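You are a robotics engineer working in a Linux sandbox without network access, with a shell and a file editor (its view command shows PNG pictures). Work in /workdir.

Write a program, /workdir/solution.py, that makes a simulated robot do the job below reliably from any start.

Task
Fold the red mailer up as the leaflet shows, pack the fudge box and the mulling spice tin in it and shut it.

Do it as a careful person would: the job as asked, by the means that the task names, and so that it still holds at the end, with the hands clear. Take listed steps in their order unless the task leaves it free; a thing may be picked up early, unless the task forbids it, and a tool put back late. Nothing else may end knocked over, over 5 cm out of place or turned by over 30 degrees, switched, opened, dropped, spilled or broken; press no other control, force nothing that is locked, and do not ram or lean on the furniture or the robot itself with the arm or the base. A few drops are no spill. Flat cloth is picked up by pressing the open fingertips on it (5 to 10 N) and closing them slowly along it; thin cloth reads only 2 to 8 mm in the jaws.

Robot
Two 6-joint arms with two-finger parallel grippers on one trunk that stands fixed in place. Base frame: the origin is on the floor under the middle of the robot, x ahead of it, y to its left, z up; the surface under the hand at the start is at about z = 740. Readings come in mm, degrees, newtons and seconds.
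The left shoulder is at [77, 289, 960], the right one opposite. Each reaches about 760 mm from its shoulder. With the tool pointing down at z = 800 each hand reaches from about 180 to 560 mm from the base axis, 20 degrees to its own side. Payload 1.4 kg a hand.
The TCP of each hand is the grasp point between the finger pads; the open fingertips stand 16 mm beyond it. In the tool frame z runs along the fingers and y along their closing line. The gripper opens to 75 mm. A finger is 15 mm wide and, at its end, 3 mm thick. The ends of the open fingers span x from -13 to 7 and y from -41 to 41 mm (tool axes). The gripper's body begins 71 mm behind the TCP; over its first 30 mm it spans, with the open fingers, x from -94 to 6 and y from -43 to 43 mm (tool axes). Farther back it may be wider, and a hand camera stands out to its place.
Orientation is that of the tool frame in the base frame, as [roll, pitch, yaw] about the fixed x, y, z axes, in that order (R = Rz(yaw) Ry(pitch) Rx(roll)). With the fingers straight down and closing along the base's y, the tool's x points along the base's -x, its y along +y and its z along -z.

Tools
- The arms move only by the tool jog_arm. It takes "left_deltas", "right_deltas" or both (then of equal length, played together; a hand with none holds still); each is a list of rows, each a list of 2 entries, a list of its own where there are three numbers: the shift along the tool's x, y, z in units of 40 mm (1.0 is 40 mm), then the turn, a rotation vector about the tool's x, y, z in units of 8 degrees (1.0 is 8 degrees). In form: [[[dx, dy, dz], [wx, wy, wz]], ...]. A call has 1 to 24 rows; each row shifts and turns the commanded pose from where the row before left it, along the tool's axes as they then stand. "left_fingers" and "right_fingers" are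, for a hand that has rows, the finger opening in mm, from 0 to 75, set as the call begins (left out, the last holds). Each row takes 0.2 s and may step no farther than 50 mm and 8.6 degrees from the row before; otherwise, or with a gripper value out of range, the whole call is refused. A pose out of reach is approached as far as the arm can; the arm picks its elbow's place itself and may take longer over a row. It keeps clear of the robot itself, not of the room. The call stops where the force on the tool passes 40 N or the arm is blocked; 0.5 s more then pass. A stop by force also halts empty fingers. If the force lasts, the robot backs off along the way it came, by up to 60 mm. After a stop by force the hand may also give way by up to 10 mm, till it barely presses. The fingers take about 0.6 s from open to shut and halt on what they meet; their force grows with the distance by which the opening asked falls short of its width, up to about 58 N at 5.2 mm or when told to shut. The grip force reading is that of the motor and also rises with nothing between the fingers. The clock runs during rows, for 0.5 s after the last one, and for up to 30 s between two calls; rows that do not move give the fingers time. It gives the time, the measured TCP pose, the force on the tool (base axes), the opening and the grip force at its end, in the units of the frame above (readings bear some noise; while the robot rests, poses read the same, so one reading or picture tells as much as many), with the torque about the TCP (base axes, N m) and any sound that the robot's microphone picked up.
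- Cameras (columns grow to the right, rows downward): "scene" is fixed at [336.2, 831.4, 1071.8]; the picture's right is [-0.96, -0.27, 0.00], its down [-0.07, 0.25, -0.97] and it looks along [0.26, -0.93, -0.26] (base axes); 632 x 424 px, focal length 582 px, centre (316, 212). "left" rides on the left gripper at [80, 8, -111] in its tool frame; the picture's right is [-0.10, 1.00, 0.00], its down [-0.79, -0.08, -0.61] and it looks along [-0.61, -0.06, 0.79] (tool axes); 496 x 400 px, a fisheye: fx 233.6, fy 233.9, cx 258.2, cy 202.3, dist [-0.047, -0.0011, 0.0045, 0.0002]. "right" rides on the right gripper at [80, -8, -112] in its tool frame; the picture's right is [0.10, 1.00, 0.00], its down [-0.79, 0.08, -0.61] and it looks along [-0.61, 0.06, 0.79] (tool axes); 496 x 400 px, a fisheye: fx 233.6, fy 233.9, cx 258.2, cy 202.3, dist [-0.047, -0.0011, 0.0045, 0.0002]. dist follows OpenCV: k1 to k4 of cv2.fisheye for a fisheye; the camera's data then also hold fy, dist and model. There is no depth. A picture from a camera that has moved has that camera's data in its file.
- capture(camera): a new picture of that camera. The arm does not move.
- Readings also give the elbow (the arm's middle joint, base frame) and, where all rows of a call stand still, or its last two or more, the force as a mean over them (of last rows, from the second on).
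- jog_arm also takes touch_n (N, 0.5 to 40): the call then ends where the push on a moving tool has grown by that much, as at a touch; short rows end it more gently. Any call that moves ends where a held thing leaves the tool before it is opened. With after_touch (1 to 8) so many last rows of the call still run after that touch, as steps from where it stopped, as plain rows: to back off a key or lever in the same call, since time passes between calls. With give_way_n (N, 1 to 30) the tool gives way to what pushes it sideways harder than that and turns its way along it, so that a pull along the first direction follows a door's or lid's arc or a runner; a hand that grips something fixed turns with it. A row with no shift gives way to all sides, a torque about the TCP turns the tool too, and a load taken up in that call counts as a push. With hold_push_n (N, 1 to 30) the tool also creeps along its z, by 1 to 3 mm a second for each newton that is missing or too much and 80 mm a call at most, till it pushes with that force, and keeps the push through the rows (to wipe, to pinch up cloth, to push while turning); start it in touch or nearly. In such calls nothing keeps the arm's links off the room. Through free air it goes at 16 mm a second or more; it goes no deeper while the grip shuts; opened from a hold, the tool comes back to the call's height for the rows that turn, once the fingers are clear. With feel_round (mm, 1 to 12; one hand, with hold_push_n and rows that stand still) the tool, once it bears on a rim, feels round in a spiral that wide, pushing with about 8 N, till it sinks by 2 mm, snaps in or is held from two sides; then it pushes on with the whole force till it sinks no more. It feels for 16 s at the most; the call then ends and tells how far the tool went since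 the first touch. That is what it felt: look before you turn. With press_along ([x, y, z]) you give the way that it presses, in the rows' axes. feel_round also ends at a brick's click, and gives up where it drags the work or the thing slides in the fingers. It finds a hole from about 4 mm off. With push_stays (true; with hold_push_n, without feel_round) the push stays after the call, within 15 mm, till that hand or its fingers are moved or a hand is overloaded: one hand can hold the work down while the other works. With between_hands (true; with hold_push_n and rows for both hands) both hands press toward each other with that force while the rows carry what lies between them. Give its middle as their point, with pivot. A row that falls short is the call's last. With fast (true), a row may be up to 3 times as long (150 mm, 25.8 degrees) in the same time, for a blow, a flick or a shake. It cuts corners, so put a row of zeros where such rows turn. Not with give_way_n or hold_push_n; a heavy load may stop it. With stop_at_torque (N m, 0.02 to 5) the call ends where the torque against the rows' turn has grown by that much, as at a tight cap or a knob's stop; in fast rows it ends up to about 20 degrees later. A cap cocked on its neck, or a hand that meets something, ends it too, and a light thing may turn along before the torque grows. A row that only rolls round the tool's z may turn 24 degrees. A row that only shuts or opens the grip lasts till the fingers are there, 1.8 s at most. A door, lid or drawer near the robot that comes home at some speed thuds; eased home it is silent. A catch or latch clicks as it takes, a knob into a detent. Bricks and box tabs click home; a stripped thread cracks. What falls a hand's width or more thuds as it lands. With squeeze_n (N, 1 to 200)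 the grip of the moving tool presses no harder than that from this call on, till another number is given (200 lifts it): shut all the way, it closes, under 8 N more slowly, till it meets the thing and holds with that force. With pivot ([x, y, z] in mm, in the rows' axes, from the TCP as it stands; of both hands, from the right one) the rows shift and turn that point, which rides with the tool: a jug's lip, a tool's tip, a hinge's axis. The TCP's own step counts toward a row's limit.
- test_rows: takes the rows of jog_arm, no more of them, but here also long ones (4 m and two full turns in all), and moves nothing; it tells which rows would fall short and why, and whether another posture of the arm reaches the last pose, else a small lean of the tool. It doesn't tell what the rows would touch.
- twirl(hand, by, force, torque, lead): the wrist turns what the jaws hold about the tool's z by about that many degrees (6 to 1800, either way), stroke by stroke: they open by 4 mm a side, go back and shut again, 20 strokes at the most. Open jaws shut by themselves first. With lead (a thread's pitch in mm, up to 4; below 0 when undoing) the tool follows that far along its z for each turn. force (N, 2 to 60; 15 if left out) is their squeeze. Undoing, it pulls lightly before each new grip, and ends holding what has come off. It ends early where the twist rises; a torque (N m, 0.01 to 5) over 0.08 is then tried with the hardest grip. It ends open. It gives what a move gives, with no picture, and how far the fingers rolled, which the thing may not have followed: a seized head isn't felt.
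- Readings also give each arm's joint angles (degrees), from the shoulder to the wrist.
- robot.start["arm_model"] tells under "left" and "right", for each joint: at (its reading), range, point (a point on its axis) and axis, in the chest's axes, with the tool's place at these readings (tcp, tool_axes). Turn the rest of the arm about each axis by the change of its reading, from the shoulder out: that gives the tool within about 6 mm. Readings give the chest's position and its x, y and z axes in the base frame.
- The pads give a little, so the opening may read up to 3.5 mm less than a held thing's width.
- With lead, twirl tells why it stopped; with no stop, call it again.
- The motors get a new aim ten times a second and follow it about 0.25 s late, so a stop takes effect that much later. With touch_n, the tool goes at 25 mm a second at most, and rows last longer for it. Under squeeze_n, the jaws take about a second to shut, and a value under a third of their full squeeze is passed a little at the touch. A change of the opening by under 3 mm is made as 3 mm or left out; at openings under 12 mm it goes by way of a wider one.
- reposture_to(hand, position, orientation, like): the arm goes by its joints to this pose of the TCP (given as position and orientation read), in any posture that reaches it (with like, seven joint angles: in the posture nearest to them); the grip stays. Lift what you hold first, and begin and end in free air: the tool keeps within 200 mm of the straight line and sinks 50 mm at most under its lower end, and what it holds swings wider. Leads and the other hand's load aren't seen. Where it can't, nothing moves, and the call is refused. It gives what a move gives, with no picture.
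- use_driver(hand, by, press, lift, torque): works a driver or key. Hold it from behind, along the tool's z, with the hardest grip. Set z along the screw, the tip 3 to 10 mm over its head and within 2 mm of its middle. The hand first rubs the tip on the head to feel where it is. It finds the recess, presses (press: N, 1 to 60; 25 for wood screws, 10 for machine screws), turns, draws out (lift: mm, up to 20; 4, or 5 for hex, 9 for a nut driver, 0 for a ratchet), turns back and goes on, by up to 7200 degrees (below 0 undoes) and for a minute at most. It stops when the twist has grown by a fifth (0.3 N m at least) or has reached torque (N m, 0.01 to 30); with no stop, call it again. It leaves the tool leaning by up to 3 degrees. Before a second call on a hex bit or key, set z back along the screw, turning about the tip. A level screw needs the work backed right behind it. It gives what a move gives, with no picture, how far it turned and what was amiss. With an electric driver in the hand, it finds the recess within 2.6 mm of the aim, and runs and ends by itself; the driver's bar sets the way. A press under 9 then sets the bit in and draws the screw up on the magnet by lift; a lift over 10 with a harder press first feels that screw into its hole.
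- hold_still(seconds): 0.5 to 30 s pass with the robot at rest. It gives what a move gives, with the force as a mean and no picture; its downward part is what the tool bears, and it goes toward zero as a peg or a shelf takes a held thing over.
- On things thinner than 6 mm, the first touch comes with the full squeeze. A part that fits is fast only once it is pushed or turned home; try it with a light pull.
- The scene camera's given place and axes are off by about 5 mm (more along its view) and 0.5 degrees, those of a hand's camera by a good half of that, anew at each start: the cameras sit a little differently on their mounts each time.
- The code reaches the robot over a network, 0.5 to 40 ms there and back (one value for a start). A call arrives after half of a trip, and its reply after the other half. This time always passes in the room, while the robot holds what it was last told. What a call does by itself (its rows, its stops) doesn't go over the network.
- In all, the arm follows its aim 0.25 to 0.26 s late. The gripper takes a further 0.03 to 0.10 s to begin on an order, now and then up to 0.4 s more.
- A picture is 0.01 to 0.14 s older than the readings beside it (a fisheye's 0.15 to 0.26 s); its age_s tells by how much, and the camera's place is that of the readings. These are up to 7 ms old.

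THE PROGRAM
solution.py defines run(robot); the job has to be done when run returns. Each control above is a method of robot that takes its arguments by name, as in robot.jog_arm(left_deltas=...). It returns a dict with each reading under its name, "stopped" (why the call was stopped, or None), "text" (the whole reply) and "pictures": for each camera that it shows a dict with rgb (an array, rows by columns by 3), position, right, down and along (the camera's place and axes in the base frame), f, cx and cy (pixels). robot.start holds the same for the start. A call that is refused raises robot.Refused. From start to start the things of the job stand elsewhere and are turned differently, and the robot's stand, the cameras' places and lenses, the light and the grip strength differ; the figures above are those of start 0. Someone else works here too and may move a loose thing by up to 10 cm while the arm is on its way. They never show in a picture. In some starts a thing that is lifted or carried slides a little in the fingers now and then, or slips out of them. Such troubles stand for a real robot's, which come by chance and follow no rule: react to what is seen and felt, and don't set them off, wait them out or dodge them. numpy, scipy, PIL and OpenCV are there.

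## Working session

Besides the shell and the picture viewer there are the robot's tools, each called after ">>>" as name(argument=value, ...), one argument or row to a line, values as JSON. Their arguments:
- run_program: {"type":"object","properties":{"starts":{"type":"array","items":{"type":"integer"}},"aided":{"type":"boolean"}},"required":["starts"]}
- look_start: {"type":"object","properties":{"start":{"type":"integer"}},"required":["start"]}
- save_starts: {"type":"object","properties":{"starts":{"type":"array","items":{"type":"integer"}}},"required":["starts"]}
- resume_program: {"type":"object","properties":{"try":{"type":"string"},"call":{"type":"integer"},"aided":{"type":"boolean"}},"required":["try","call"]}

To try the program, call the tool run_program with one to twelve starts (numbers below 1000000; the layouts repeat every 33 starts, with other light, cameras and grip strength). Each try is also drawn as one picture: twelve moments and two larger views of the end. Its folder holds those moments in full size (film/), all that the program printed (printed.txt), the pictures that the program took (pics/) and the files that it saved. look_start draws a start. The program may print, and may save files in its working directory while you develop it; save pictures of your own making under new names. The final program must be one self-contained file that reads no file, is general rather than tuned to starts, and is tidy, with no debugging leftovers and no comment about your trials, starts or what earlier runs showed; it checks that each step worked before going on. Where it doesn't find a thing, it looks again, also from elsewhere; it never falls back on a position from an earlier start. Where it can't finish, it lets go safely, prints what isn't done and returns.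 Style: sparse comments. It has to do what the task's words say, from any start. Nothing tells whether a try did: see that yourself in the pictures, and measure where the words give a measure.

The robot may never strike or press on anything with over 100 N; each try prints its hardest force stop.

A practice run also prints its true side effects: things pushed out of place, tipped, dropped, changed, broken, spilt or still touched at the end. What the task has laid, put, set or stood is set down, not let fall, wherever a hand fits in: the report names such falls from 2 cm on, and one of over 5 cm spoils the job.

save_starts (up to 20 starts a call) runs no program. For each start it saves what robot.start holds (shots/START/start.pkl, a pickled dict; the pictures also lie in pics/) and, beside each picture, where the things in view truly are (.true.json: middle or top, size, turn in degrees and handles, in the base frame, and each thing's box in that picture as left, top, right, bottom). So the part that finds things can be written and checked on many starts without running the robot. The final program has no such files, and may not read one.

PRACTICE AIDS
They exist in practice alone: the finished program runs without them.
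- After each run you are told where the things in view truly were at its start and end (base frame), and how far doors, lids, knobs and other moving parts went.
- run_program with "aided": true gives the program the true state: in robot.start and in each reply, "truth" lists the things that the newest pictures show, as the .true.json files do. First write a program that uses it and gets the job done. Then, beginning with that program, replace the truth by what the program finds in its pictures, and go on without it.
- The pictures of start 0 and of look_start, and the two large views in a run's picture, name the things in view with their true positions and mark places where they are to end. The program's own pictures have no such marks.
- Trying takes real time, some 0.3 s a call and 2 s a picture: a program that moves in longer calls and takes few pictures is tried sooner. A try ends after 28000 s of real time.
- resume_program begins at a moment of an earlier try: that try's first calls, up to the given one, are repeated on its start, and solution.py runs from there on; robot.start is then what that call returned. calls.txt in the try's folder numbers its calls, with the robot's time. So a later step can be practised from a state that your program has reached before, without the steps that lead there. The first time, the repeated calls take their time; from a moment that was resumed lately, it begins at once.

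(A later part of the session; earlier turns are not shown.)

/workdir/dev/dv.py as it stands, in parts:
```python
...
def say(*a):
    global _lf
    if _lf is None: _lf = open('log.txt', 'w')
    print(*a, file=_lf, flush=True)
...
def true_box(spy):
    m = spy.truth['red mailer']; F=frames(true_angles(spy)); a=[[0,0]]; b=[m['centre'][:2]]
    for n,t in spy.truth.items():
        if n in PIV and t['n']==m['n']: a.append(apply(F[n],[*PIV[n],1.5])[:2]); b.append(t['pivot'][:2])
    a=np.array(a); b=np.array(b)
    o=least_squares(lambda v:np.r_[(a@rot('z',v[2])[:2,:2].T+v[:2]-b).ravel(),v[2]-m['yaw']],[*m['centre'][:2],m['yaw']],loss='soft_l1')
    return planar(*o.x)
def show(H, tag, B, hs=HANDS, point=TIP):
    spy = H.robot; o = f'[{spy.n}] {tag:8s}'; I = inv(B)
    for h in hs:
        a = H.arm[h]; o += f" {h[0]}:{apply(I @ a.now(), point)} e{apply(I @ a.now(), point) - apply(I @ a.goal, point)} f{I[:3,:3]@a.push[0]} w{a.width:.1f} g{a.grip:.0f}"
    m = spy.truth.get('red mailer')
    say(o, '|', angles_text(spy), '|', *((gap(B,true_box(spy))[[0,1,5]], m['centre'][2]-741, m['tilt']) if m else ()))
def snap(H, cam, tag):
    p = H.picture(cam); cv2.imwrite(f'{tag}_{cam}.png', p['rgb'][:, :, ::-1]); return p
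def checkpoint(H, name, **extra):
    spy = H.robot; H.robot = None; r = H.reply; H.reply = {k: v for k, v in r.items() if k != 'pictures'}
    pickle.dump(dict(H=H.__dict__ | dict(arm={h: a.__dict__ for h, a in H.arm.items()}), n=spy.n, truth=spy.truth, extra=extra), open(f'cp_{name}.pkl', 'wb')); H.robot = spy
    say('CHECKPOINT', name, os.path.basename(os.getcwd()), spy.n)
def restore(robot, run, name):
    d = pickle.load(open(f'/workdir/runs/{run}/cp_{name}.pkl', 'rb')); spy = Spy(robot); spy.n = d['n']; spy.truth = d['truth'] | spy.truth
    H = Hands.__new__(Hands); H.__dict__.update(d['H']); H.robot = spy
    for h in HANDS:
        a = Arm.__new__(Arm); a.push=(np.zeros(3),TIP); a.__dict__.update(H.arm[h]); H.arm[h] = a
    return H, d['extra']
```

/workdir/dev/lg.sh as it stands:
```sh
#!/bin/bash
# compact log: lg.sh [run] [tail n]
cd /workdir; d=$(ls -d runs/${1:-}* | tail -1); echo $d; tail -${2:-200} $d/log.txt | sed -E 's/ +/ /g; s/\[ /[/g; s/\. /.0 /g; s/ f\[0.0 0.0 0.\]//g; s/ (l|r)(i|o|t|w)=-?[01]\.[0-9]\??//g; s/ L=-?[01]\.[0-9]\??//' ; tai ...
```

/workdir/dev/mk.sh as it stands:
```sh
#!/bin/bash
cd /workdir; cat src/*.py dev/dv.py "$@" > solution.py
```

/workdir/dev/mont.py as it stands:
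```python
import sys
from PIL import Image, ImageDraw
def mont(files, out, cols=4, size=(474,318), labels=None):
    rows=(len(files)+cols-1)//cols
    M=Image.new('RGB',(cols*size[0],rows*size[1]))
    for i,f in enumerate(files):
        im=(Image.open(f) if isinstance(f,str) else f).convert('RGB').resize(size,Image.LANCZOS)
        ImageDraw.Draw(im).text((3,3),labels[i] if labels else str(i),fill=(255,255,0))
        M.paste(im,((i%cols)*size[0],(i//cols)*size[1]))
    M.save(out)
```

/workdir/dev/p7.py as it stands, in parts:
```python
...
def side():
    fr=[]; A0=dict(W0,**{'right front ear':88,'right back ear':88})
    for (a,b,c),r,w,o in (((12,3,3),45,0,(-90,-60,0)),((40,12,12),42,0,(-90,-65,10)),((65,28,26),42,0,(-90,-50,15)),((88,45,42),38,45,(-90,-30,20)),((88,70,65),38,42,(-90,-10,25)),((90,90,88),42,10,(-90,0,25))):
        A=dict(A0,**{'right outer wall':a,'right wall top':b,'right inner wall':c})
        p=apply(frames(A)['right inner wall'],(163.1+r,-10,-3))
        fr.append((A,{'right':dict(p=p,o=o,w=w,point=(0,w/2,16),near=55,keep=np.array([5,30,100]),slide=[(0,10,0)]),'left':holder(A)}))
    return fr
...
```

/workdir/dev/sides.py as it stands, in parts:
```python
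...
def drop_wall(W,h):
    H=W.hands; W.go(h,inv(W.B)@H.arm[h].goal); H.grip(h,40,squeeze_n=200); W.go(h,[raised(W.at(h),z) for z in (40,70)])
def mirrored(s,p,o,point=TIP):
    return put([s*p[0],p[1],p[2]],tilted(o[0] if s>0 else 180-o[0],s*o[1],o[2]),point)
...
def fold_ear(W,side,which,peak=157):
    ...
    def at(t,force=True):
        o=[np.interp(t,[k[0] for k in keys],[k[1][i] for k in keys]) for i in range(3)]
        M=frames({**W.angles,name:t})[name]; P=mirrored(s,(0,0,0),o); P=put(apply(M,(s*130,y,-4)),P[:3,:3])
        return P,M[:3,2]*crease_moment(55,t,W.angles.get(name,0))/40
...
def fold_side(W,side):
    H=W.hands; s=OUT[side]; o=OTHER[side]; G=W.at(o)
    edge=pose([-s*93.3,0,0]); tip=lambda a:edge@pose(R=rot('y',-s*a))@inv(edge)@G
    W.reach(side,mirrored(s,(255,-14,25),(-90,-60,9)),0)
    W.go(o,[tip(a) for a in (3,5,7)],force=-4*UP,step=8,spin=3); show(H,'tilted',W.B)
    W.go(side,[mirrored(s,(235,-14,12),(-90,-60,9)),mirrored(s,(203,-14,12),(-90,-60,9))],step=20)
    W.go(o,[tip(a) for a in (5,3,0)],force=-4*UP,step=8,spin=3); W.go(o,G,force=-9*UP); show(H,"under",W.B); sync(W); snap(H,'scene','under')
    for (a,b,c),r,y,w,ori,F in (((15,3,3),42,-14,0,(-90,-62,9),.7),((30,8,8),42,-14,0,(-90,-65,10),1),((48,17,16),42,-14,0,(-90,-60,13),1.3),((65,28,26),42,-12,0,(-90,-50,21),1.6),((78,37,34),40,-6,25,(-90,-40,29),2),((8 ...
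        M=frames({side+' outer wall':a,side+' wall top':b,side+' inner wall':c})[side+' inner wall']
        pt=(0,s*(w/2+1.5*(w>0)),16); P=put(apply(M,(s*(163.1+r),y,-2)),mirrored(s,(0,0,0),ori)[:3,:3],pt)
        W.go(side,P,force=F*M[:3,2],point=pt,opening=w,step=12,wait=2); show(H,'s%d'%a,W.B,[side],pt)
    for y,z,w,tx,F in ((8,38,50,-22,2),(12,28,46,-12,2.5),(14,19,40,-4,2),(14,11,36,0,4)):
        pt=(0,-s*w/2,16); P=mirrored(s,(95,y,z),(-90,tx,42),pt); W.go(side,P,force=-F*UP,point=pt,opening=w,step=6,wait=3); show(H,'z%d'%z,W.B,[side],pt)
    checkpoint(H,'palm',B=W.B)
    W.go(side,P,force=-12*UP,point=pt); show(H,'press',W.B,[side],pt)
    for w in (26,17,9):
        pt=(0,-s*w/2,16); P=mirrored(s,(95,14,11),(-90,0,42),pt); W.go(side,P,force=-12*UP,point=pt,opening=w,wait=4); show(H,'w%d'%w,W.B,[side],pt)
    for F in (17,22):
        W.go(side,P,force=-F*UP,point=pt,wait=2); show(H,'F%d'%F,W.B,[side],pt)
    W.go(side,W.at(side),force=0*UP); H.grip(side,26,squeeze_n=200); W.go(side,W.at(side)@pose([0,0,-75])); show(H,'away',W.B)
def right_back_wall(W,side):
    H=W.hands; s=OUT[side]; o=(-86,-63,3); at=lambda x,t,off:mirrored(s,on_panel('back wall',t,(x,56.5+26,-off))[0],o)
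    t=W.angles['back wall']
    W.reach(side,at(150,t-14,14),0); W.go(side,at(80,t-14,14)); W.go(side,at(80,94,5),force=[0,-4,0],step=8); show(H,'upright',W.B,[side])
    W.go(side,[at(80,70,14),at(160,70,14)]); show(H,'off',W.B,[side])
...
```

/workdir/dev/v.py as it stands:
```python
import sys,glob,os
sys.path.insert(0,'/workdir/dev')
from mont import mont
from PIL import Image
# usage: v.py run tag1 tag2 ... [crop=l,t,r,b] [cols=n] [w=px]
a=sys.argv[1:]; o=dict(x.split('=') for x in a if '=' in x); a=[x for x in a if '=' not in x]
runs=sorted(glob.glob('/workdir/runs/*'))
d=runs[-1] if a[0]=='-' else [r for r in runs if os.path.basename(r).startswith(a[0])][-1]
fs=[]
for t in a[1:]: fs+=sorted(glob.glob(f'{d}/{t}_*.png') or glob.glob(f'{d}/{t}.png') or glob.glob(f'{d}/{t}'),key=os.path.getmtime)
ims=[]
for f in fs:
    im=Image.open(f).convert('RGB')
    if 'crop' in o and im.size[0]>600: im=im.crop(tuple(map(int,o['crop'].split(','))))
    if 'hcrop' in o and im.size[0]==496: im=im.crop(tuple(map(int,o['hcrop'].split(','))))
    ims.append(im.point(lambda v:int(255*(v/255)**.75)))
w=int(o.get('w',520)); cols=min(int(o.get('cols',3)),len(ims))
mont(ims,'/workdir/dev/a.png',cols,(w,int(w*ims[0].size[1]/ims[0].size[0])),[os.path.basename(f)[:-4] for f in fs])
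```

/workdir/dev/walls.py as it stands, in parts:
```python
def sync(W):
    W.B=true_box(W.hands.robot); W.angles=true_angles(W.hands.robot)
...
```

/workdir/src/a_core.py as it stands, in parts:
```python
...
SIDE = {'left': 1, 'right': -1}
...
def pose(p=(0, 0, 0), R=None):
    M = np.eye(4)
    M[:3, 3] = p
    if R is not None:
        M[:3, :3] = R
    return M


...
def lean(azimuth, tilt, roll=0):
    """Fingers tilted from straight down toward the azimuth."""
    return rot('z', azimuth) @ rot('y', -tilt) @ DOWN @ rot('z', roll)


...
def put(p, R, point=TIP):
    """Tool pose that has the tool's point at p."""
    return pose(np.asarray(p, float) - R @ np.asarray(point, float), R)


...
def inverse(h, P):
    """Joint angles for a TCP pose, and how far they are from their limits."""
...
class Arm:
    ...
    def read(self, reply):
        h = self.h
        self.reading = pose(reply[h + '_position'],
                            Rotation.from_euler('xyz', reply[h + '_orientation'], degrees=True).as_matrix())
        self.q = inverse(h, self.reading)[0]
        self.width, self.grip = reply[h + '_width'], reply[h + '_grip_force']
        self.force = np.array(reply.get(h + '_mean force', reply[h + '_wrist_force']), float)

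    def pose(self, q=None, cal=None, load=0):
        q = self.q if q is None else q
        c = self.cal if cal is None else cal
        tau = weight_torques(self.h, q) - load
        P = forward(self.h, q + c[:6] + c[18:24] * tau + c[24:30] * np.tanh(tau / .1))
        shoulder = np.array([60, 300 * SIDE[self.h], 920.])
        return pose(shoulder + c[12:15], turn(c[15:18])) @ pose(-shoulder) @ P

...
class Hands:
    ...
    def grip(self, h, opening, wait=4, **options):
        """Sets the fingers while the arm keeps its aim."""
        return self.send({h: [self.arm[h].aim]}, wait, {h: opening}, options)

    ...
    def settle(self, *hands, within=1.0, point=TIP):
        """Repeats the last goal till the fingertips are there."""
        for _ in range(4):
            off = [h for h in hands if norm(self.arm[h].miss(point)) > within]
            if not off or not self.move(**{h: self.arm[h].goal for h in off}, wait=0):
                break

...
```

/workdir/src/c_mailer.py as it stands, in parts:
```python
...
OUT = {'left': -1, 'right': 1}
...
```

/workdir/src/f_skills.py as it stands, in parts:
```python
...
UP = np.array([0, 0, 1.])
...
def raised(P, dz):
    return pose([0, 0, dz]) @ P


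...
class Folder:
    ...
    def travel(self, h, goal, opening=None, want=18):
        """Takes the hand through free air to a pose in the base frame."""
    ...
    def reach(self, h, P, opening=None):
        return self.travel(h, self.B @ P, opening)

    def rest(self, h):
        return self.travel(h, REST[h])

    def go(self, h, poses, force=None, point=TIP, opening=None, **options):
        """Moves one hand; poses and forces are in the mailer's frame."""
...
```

```bash
cd /workdir
python3 - <<'E'
p='/workdir/dev/sides.py'; s=open(p).read()
a=s.index("    checkpoint(H,'palm',B=W.B)")
b=s.index("def right_back_wall")
s=s[:a]+'''    checkpoint(H,'palm',B=W.B)
    for w,F in ((22,4),(7,4),(7,16),(13,16),(22,16)):
        pt=(0,-s*max(w,9.5)/2,16); P=mirrored(s,(95,17,11),(-90,0,42),pt); W.go(side,P,force=-F*UP,point=pt,opening=w,wait=4); show(H,'w%d'%w,W.B,[side],pt)
    W.go(side,W.at(side),force=0*UP); W.go(side,W.at(side)@pose([0,0,-75])); show(H,'away',W.B)
def take_side(W,h):
    H=W.hands; P=mirrored(OUT[h],(90,0,30),(-90,0,35))
    W.reach(h,P@pose([0,0,-60]),34); W.go(h,P,step=15); H.settle(h); H.grip(h,0,wait=7,squeeze_n=30); W.go(h,P,force=-6*UP); show(H,'took',W.B,[h])
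'''+s[b:]
open(p,'w').write(s)
E
cat > dev/e25.py <<'E'
def run(robot):
    H,x=restore(robot,'049_start2','rside'); spy=H.robot; W=Folder(H,true_box(spy)); sync(W); W.held=(-40,180,35)
    drop_wall(W,'left'); sync(W); W.rest('left')
    take_side(W,'right'); sync(W)
    fold_ear(W,'left','back',150); sync(W)
    fold_ear(W,'left','front',145); sync(W)
    checkpoint(H,'ears',B=W.B)
    fold_side(W,'left'); sync(W)
    checkpoint(H,'lside',B=W.B)
E
dev/mk.sh dev/flat.py dev/walls.py dev/sides.py dev/e25.py
```

```text
(no output)
```

>>> resume_program(
  try="049_start2",
  call=234,
  aided=true,
)

```text
start 2: the program ran to its end; ended at 459 s after 65 calls; force stops 0; side effects: gift box right side is still touched; gift box right inner is still touched; gift box left side is still touched; picture: runs/050_start2/film.png
truly, at the start (base frame, mm): red mailer middle [394.0, 55.0, 741.0], turned -88.0 degrees; fudge box middle [485.0, 322.0, 749.0], turned 28.0 degrees; red mailer inside top [398.0, 55.0, 743.0], turned -88.0 degrees; mulling spice tin middle [320.0, -296.0, 749.0], turned -126.0 degrees; red mailer right front ear middle [312.0, -63.0, 741.0], turned to -0.0 degrees (shut 90.0, open 0.0); red mailer right inner wall middle [402.0, -139.0, 741.0], turned to 0.0 degrees (shut 90.0, open 0.0); red mailer right wall top middle [401.0, -105.0, 741.0], turned to 0.0 degrees (shut 90.0, open 0.0); red mailer right outer wall middle [399.0, -70.0, 741.0], turned to -0.0 degrees (shut 90.0, open 0.0); red mailer front wall middle [306.0, 51.0, 741.0], turned to 0.0 degrees (shut 90.0, open 0.0); red mailer right back ear middle [485.0, -56.0, 741.0], turned to 0.0 degrees (shut 90.0, open 0.0); red mailer back wall middle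 [482.0, 59.0, 741.0], turned to -0.0 degrees (shut 90.0, open 0.0); red mailer right lid wing middle [573.0, -43.0, 741.0], turned to 0.0 degrees (shut 90.0, open 0.0); red mailer left front ear middle [303.0, 166.0, 741.0], turned to -0.0 degrees (shut 90.0, open 0.0); red mailer left outer wall middle [389.0, 180.0, 741.0], turned to -0.0 degrees (shut 90.0, open 0.0); red mailer lid middle [568.0, 62.0, 741.0], turned to -0.0 degrees (shut 90.0, open 0.0); red mailer left inner wall middle [386.0, 249.0, 741.0], turned to 0.0 degrees (shut 90.0, open 0.0)
truly, at the end (base frame, mm): red mailer middle [423.0, -2.0, 741.0], turned -91.0 degrees; fudge box middle [399.0, 430.0, 749.0], turned 1.0 degrees; red mailer inside top [427.0, -2.0, 743.0], turned -91.0 degrees; mulling spice tin middle [404.0, -431.0, 749.0], turned -179.0 degrees; red mailer right inner wall middle [422.0, -89.0, 775.0], turned to 100.8 degrees (shut 90.0, open 0.0); red mailer right outer wall middle [422.0, -95.0, 773.0], turned to 90.3 degrees (shut 90.0, open 0.0); red mailer right front ear middle [390.0, -92.0, 772.0], turned to 89.8 degrees (shut 90.0, open 0.0); red mailer right wall top middle [422.0, -92.0, 805.0], turned to 79.5 degrees (shut 90.0, open 0.0); red mailer right back ear middle [454.0, -93.0, 772.0], turned to 89.8 degrees (shut 90.0, open 0.0); red mailer left front ear middle [393.0, 88.0, 772.0], turned to 89.5 degrees (shut 90.0, open 0.0); red mailer left wall top middle [425.0, 88.0, 805.0], turned to 89.9 degrees (shut 90.0, open 0.0); red mailer left inner wall middle [424.0, 84.0, 774.0], turned to 89.4 degrees (shut 90.0, open 0.0); red mailer left outer wall middle [425.0, 91.0, 773.0], turned to 89.6 degrees (shut 90.0, open 0.0); red mailer left back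 ear middle [456.0, 87.0, 772.0], turned to 89.5 degrees (shut 90.0, open 0.0); red mailer front wall middle [366.0, -1.0, 773.0], turned to 89.6 degrees (shut 90.0, open 0.0); red mailer right lid wing middle [480.0, -109.0, 860.0], turned to 0.0 degrees (shut 90.0, open 0.0)
truly, parts that move: red mailer right front ear turns from 90 (shut) to 0 (open) degrees: -0 at the start, -0 to 90 on the way, 89.8 at the end; red mailer right inner wall turns from 90 (shut) to 0 (open) degrees: 0 at the start, 0 to 100.9 on the way, 100.8 at the end; red mailer right wall top turns from 90 (shut) to 0 (open) degrees: 0 at the start, 0 to 79.9 on the way, 79.5 at the end; red mailer right outer wall turns from 90 (shut) to 0 (open) degrees: -0 at the start, -0 to 90.4 on the way, 90.3 at the end; red mailer front wall turns from 90 (shut) to 0 (open) degrees: 0 at the start, 0 to 89.6 on the way, 89.6 at the end; red mailer right back ear turns from 90 (shut) to 0 (open) degrees: 0 at the start, 0 to 90.4 on the way, 89.8 at the end; red mailer back wall turns from 90 (shut) to 0 (open) degrees: -0 at the start, -0 to 88.8 on the way, 88.8 at the end; red mailer right lid wing turns from 90 (shut) to 0 (open) degrees: 0 at the start, 0 to 0 on the way, 0 at the end
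```

```bash
cd /workdir; dev/lg.sh '' 70 | sed -E 's/ r(be|fe|i|o|t)=[-0-9.?]*//g' | grep -v '\] e[0-9][0-9] ' | cut -c1-220
```

```text
runs/050_start2
[246] took r:[91.9 -3.2 24.6] e[1.9 -3.2 -5.4] f[0.0 0.0 -6.] w8.9 g33 | B=88.0 F=88.5 lbe=-4.0 | [0.7 -2.4 0.4] 1.0 0
[248] ready l:[-129.5 70.3 14.9] e[-2.5 -3.1 -4.0 ] w0.0 g39 r:[92.8 -2.1 24.5] e[3.5 -3.9 -5.5] f[0.0 0.0 -6.] w8.9 g33 | B=88.0? F=88.5 lbe=-3.6 | [2.9 -0.2 -0.2] 0.0 0
[253] e105 l:[-78.4 19.0 25.2] e[6.6 1.9 4.3] f[2.2 0.6 -0.0 ] w0.0 g39 | B=88.0 F=88.5 lbe=110.5 | [2.9 -0.2 -0.2] 0.0 0
[254] e125 l:[-63.9 26.7 26.4] e[7.7 5.5 5.7] f[2.1 1.5 -0.1] w0.0 g40 | B=88.0 F=88.5 lbe=133.2 | [3.1 -0.2 -0.2] 0.0 0
[255] e142 l:[-53.8 37.5 27.7] e[8.1 9.3 7.2] f[1.8 2.3 -0.1] w0.0 g39 | B=88.0 F=88.5 lbe=149.0 | [4.4 2.1 -1.4] 0.0 0
[256] e150 l:[-49.4 42.1 27.2] e[8.8 9.7 6.8] f[1.5 2.7 -0.1] w0.0 g39 | B=88.0 F=88.5 lbe=159.9 | [4.4 2.1 -1.4] 0.0 0
[258] insist l:[-56.1 31.6 20.5] e[2.0 -0.8 0.1] f[0.4 0.6 -0.0 ] w0.0 g39 r:[93.8 -2.6 24.5] e[4.4 -4.3 -5.5] f[0.0 0.0 -6.] w8.9 g34 | B=88.0 F=88.5 lbe=140.4 | [4.4 1.9 -1.4] 0.0 0
[260] done l:[-61.8 29.5 81.1] e[0.0 1.3 0.6] w0.0 g39 r:[93.8 -2.6 24.5] e[4.4 -4.3 -5.5] f[0.0 0.0 -6.] w8.9 g33 | B=88.0 F=88.5 lbe=82.4 | [4.4 1.9 -1.5] 0.0 0
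[262] ready l:[-127.5 -74.4 37.1] e[0.4 -3.0 0.9] w0.0 g39 r:[89.7 -2.4 24.4] e[4.8 -4.4 -5.6] f[0.0 0.0 -6.] w8.9 g33 | B=88.0 F=88.5 lbe=82.4? | [0.2 -0.4 0.1] 0.0 0
[267] e105 l:[-82.2 -21.1 36.1] e[2.8 -3.7 -1.4] f[2.2 -0.6 -0.0 ] w0.0 g39 | B=88.0? F=89.6 lbe=82.3 lfe=112.1 | [0.4 -0.5 0.2] 0.0 0
[268] e125 l:[-67.8 -30.5 35.1] e[3.8 -9.0 -2.4] f[2.1 -1.5 -0.0 ] w0.0 g39 | B=88.0 F=89.6 lbe=82.3 lfe=142.3 | [0.4 -0.6 0.3] 0.0 0
[269] e142 l:[-57.5 -42.7 33.7] e[4.4 -14.2 -3.5] f[1.8 -2.3 -0.1] w0.0 g39 | B=88.0 F=89.6 lbe=82.3 lfe=169.5 | [0.5 -0.7 0.3] 0.0 0
[270] e145 l:[-57.8 -41.3 37.5] e[2.6 -11.4 0.3] f[1.7 -2.4 -0.1] w0.0 g39 | B=88.0 F=89.6 lbe=82.3 lfe=168.2 | [0.5 -0.7 0.3] 0.0 0
[274] insist l:[-62.5 -29.5 37.8] e[-2.1 0.4 0.6] f[0.2 -0.3 -0.0 ] w0.0 g39 r:[90.0 -2.7 24.4] e[5.1 -4.7 -5.6] f[0.0 0.0 -6.] w8.9 g33 | B=88.0 F=89.6 lbe=82.3 lfe=147.5 | [0.5 -0.9 0.4] 0.0 0
[276] done l:[-64.8 -26.0 95.3] e[-0.3 0.1 -2.0 ] w0.0 g39 r:[89.9 -2.9 24.4] e[5.0 -4.9 -5.6] f[0.0 0.0 -6.] w8.9 g33 | B=88.0 F=89.6 lbe=82.3 lfe=90.0 | [0.5 -1.0 0.5] 0.0 0
CHECKPOINT ears 050_start2 276
[278] tilted l:[-257.7 -14.8 23.0 ] e[-2.7 -0.8 -2.0 ] w0.0 g39 r:[93.1 -2.5 24.4] e[0.8 0.1 -0.3] f[0.0 0.0 -4.] w8.9 g34 | B=88.0 F=89.6 lbe=82.3? lfe=90.0? | [2.5 -0.3 -0.0 ] 10.0 6
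[281] under l:[-204.8 -13.8 9.2] e[-1.8 0.2 -2.8] w0.0 g39 r:[91.0 -1.9 24.1] e[1.6 0.6 -0.3] f[0.0 0.0 -9.] w8.9 g33 | B=88.1 F=89.6 lbe=82.3? lfe=90.0 li=3.0 lo=6.8 lt=3.4 | [0.4 -1.0 0.2] 0.0 0
[283] s15 l:[-202.8 -13.7 31.6] e[-1.8 0.3 -0.1] f[0.3 0.0 0.7] w0.0 g39 | B=88.1 F=89.6 lbe=82.3? lfe=90.0 li=5.7 lo=13.0 lt=6.4 | [0.0 -0.1 0.1] 1.0 0
[284] s30 l:[-184.8 -13.0 65.0 ] e[0.1 1.0 0.0 ] f[0.7 0.0 0.7] w0.0 g39 | B=88.1 F=89.6 lbe=82.3? lfe=90.0 li=8.3 lo=27.5 lt=9.4 | [0.0 -0.1 0.2] 1.0 0
[285] s48 l:[-145.8 -14.1 97.6] e[2.5 -0.1 2.1] f[1.3 0.0 0.2] w0.0 g39 | B=88.1? F=89.6 lbe=82.3? lfe=90.0 li=6.9 lo=55.9 lt=7.8 | [0.1 0.1 0.1] 1.0 0
[286] s65 l:[-99.9 -14.0 103.6] e[2.4 -2.0 -0.2] f[1.4 0.0 -0.8] w0.0 g39 | B=88.1? F=89.6 lbe=88.8 lfe=90.0 li=5.4 lo=83.4 lt=6.3 | [0.1 0.1 0.2] 0.0 0
[287] s78 l:[-72.9 -11.5 90.2] e[-1.8 -5.5 -2.7] f[1.0 0.0 -1.7] w24.8 g0 | B=88.1? F=89.6 lbe=90.1 lfe=90.0 li=12.5 lo=90.4 lt=33.7 | [0.1 0.1 0.2] 0.0 0
[288] s88 l:[-53.3 -5.3 69.9] e[0.1 -7.3 -6.3] f[0.2 0.0 -2.5] w52.1 g0 | B=88.1? F=89.6 lbe=89.8 lfe=90.0 li=9.4 lo=90.3 lt=82.1 | [0.1 0.1 0.1] 0.0 0
[289] z38 l:[-94.5 3.3 35.4] e[0.5 -4.7 -2.6] f[0.0 0.0 -2.] w49.1 g0 | B=88.1? F=89.6 lbe=90.0 lfe=90.0 li=13.1 lo=90.4 lt=99.4 | [0.1 0.1 0.1] 0.0 0
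[290] z28 l:[-94.8 6.1 24.3] e[0.2 -5.9 -3.7] f[0.0 0.0 -2.5] w47.2 g0 | B=88.1 F=89.6 lbe=89.9 lfe=89.9 li=34.7 lo=90.4 lt=99.2 | [0.2 0.2 0.1] 0.0 0
[291] z19 l:[-93.8 8.8 15.0 ] e[1.2 -5.2 -4.0 ] f[0.0 0.0 -2.] w40.2 g0 | B=88.1 F=89.6 lbe=89.9 lfe=89.9 li=49.0 lo=90.3 lt=99.2 | [0.3 0.2 0.1] 0.0 0
[292] z11 l:[-96.1 7.5 9.6] e[-1.1 -6.5 -1.4] f[0.0 0.0 -4.] w36.7 g1 | B=88.1 F=89.6 lbe=89.4 lfe=89.5 li=58.4 lo=89.1 lt=98.0 | [0.4 0.2 0.1] 0.0 0
CHECKPOINT palm 050_start2 292
[293] w22 l:[-94.2 9.1 9.7] e[0.8 -7.9 -1.3] f[0.0 0.0 -4.] w23.5 g18 | B=88.1 F=89.6 lbe=89.5 lfe=90.0 li=81.0 lo=89.4 lt=84.8 | [0.8 0.4 -0.0 ] 0.0 0
[294] w7 l:[-95.1 9.6 10.8] e[-0.1 -7.4 -0.2] f[0.0 0.0 -4.] w8.9 g25 | B=87.6 F=89.6 lbe=89.5 lfe=89.5 li=107.3 lo=89.9 lt=72.9 | [1.4 0.6 -0.1] 0.0 0
[295] w7 l:[-92.6 9.5 11.4] e[2.4 -7.5 0.4] f[0.0 0.0 -16.] w8.9 g24 | B=87.6 F=89.6 lbe=89.5 lfe=89.5 li=106.4 lo=89.8 lt=73.8 | [1.4 0.6 -0.1] 0.0 0
 ! 296 ['heard: click, click']
[296] w13 l:[-90.6 8.7 9.7] e[4.4 -8.3 -1.3] f[0.0 0.0 -16.] w12.7 g0 | B=88.6 F=89.6 lbe=89.5 lfe=89.5 li=89.3 lo=89.6 lt=90.0 | [1.4 0.6 -0.1] 0.0 0
[297] w22 l:[-90.8 8.3 9.1] e[4.2 -8.7 -1.9] f[0.0 0.0 -16.] w21.9 g1 | B=88.8 F=89.6 lbe=89.5 lfe=89.5 li=89.3 lo=89.6 lt=90.1 | [1.4 0.6 -0.1] 0.0 0
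[299] away l:[-82.4 -41.4 67.7] e[0.7 -2.4 -0.1] w21.9 g0 r:[91.4 -1.3 23.9] e[2.5 0.7 -0.5] f[0.0 0.0 -9.] w8.9 g33 | B=88.8? F=89.6 lbe=89.5 lfe=89.5 li=89.4 lo=89.6 lt=89.9 | [1.2 -0.0 0.3] 0.0 0
CHECKPOINT lside 050_start2 299
```

```bash
cd /workdir
python3 - <<'E'
import glob,json,cv2,numpy as np
best=[]
for f in glob.glob('/workdir/shots/*/pics/*scene.true.json'):
    for t in json.load(open(f))['things']:
        if 'leaflet' in t['name'] and 'box' in t: b=t['box']; best.append(((b[2]-b[0])*(b[3]-b[1]),f,b))
print(sorted(best)[-3:])
names=set()
for f in glob.glob('/workdir/shots/*/pics/*.true.json'):
    names|={t['name'] for t in json.load(open(f))['things']}
print(names)
E
ls runs/*/*leaf* 2>/dev/null | head; ls pics | head
```

```text
[]
{'red mailer', 'red mailer left front ear', 'red mailer right front ear', 'red mailer left wall top', 'red mailer right wall top', 'red mailer left outer wall', 'red mailer right back ear', 'red mailer lid', 'red mailer left lid wing', 'red mailer tuck flap', 'fudge box', 'red mailer left back ear', 'red mailer front wall', 'red mailer right inner wall', 'red mailer inside', 'red mailer back wall', 'red mailer right lid wing', 'mulling spice tin', 'red mailer left inner wall', 'red mailer right outer wall'}
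```

```bash
cd /workdir; cat > dev/e26.py <<'E'
def run(robot):
    H,x=restore(robot,'050_start2','lside'); spy=H.robot; W=Folder(H,true_box(spy)); sync(W)
    W.go('left',raised(W.at('left'),60)); W.rest('left')
    drop_wall(W,'right'); W.rest('right'); sync(W)
    checkpoint(H,'tray',B=W.B)
    for i,p in enumerate(((600,150,930),(640,110,860))):
        P=put(p,lean(-15,75)); say(inverse('left',P)); W.travel('left',P,75); snap(H,'left','leaf%d'%i)
E
dev/mk.sh dev/flat.py dev/walls.py dev/sides.py dev/e26.py; cat dev/p8.py
```

```text
exec(open('/workdir/dev/p7.py').read().split("if __name__")[0])
W0={'front wall':91,'back wall':91,'left front ear':90,'left back ear':90}
def holder(A):
    return dict(p=(-90,10,14),o=(-90,0,37),key='hold',w=3,near=75,keep=np.array([2,2,100]),slide=[(0,3,0),(0,0,4)])
B=(430,0,-90); ims=[]
for fr in (ear('front'),ear('back'),side()):
    c,x,poses=solve(fr,B)
    film(fr,poses,[0,2,-1],views=((90,0),(0,90)),size=330,scale=.8); ims.append(cv2.imread('/workdir/dev/a.png'))
cv2.imwrite('/workdir/dev/a.png',ims[1])
```

>>> resume_program(
  try="050_start2",
  call=299,
  aided=true,
)

```text
start 2: the program ran to its end; ended at 475 s after 10 calls; force stops 0; side effects: none; picture: runs/051_start2/film.png
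truly, at the start (base frame, mm): red mailer middle [394.0, 55.0, 741.0], turned -88.0 degrees; fudge box middle [485.0, 322.0, 749.0], turned 28.0 degrees; red mailer inside top [398.0, 55.0, 743.0], turned -88.0 degrees; mulling spice tin middle [320.0, -296.0, 749.0], turned -126.0 degrees; red mailer right front ear middle [312.0, -63.0, 741.0], turned to -0.0 degrees (shut 90.0, open 0.0); red mailer right inner wall middle [402.0, -139.0, 741.0], turned to 0.0 degrees (shut 90.0, open 0.0); red mailer right wall top middle [401.0, -105.0, 741.0], turned to 0.0 degrees (shut 90.0, open 0.0); red mailer right outer wall middle [399.0, -70.0, 741.0], turned to -0.0 degrees (shut 90.0, open 0.0); red mailer front wall middle [306.0, 51.0, 741.0], turned to 0.0 degrees (shut 90.0, open 0.0); red mailer right back ear middle [485.0, -56.0, 741.0], turned to 0.0 degrees (shut 90.0, open 0.0); red mailer back wall middle [482.0, 59.0, 741.0], turned to -0.0 degrees (shut 90.0, open 0.0); red mailer right lid wing middle [573.0, -43.0, 741.0], turned to 0.0 degrees (shut 90.0, open 0.0); red mailer left front ear middle [303.0, 166.0, 741.0], turned to -0.0 degrees (shut 90.0, open 0.0); red mailer left outer wall middle [389.0, 180.0, 741.0], turned to -0.0 degrees (shut 90.0, open 0.0); red mailer lid middle [568.0, 62.0, 741.0], turned to -0.0 degrees (shut 90.0, open 0.0); red mailer left inner wall middle [386.0, 249.0, 741.0], turned to 0.0 degrees (shut 90.0, open 0.0)
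truly, at the end (base frame, mm): red mailer middle [423.0, -1.0, 741.0], turned -91.0 degrees; fudge box middle [399.0, 430.0, 749.0], turned 1.0 degrees; red mailer inside top [427.0, -1.0, 743.0], turned -91.0 degrees; mulling spice tin middle [404.0, -431.0, 749.0], turned -179.0 degrees; red mailer left lid wing middle [483.0, 103.0, 860.0], turned to -0.0 degrees (shut 90.0, open 0.0); red mailer lid middle [481.0, -2.0, 859.0], turned to -0.2 degrees (shut 90.0, open 0.0); red mailer tuck flap middle [483.0, -2.0, 942.0], turned to -0.0 degrees (shut 90.0, open 0.0); red mailer back wall middle [480.0, -2.0, 773.0], turned to 89.1 degrees (shut 90.0, open 0.0); red mailer left wall top middle [424.0, 89.0, 805.0], turned to 89.9 degrees (shut 90.0, open 0.0); red mailer left outer wall middle [424.0, 92.0, 773.0], turned to 89.6 degrees (shut 90.0, open 0.0); red mailer left inner wall middle [424.0, 85.0, 774.0], turned to 89.4 degrees (shut 90.0, open 0.0); red mailer right lid wing middle [479.0, -108.0, 860.0], turned to 0.0 degrees (shut 90.0, open 0.0); mailer leaflet middle [806.0, -120.0, 873.0], turned -99.0 degrees; red mailer right wall top middle [421.0, -92.0, 805.0], turned to 78.8 degrees (shut 90.0, open 0.0); red mailer front wall middle [366.0, 0.0, 773.0], turned to 89.6 degrees (shut 90.0, open 0.0); red mailer right inner wall middle [421.0, -88.0, 775.0], turned to 100.4 degrees (shut 90.0, open 0.0)
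truly, parts that move: red mailer right front ear turns from 90 (shut) to 0 (open) degrees: -0 at the start, -0 to 89.9 on the way, 89.5 at the end; red mailer right inner wall turns from 90 (shut) to 0 (open) degrees: 0 at the start, 0 to 100.9 on the way, 100.4 at the end; red mailer right wall top turns from 90 (shut) to 0 (open) degrees: 0 at the start, 0 to 78.8 on the way, 78.8 at the end; red mailer right outer wall turns from 90 (shut) to 0 (open) degrees: -0 at the start, -0 to 90.4 on the way, 89.7 at the end; red mailer front wall turns from 90 (shut) to 0 (open) degrees: 0 at the start, 0 to 89.6 on the way, 89.6 at the end; red mailer right back ear turns from 90 (shut) to 0 (open) degrees: 0 at the start, 0 to 89.9 on the way, 89.5 at the end; red mailer back wall turns from 90 (shut) to 0 (open) degrees: -0 at the start, -0 to 89.1 on the way, 89.1 at the end; red mailer right lid wing turns from 90 (shut) to 0 (open) degrees: 0 at the start, 0 to 0 on the way, 0 at the end
```

```bash
cd /workdir; dev/lg.sh '' 70 | cut -c1-220; python3 dev/v.py - leaf0 leaf1 cols=2 w=950
```

```text
runs/051_start2
CHECKPOINT tray 051_start2 305
(array([15.7, 24.6, 118.8, -38.5, 90.7, 0.2]), np.float64(49.54029150679045))
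(array([19.3, 43.3, 107.1, -45.3, 94.2, 1.1]), np.float64(42.672770497610955))
```

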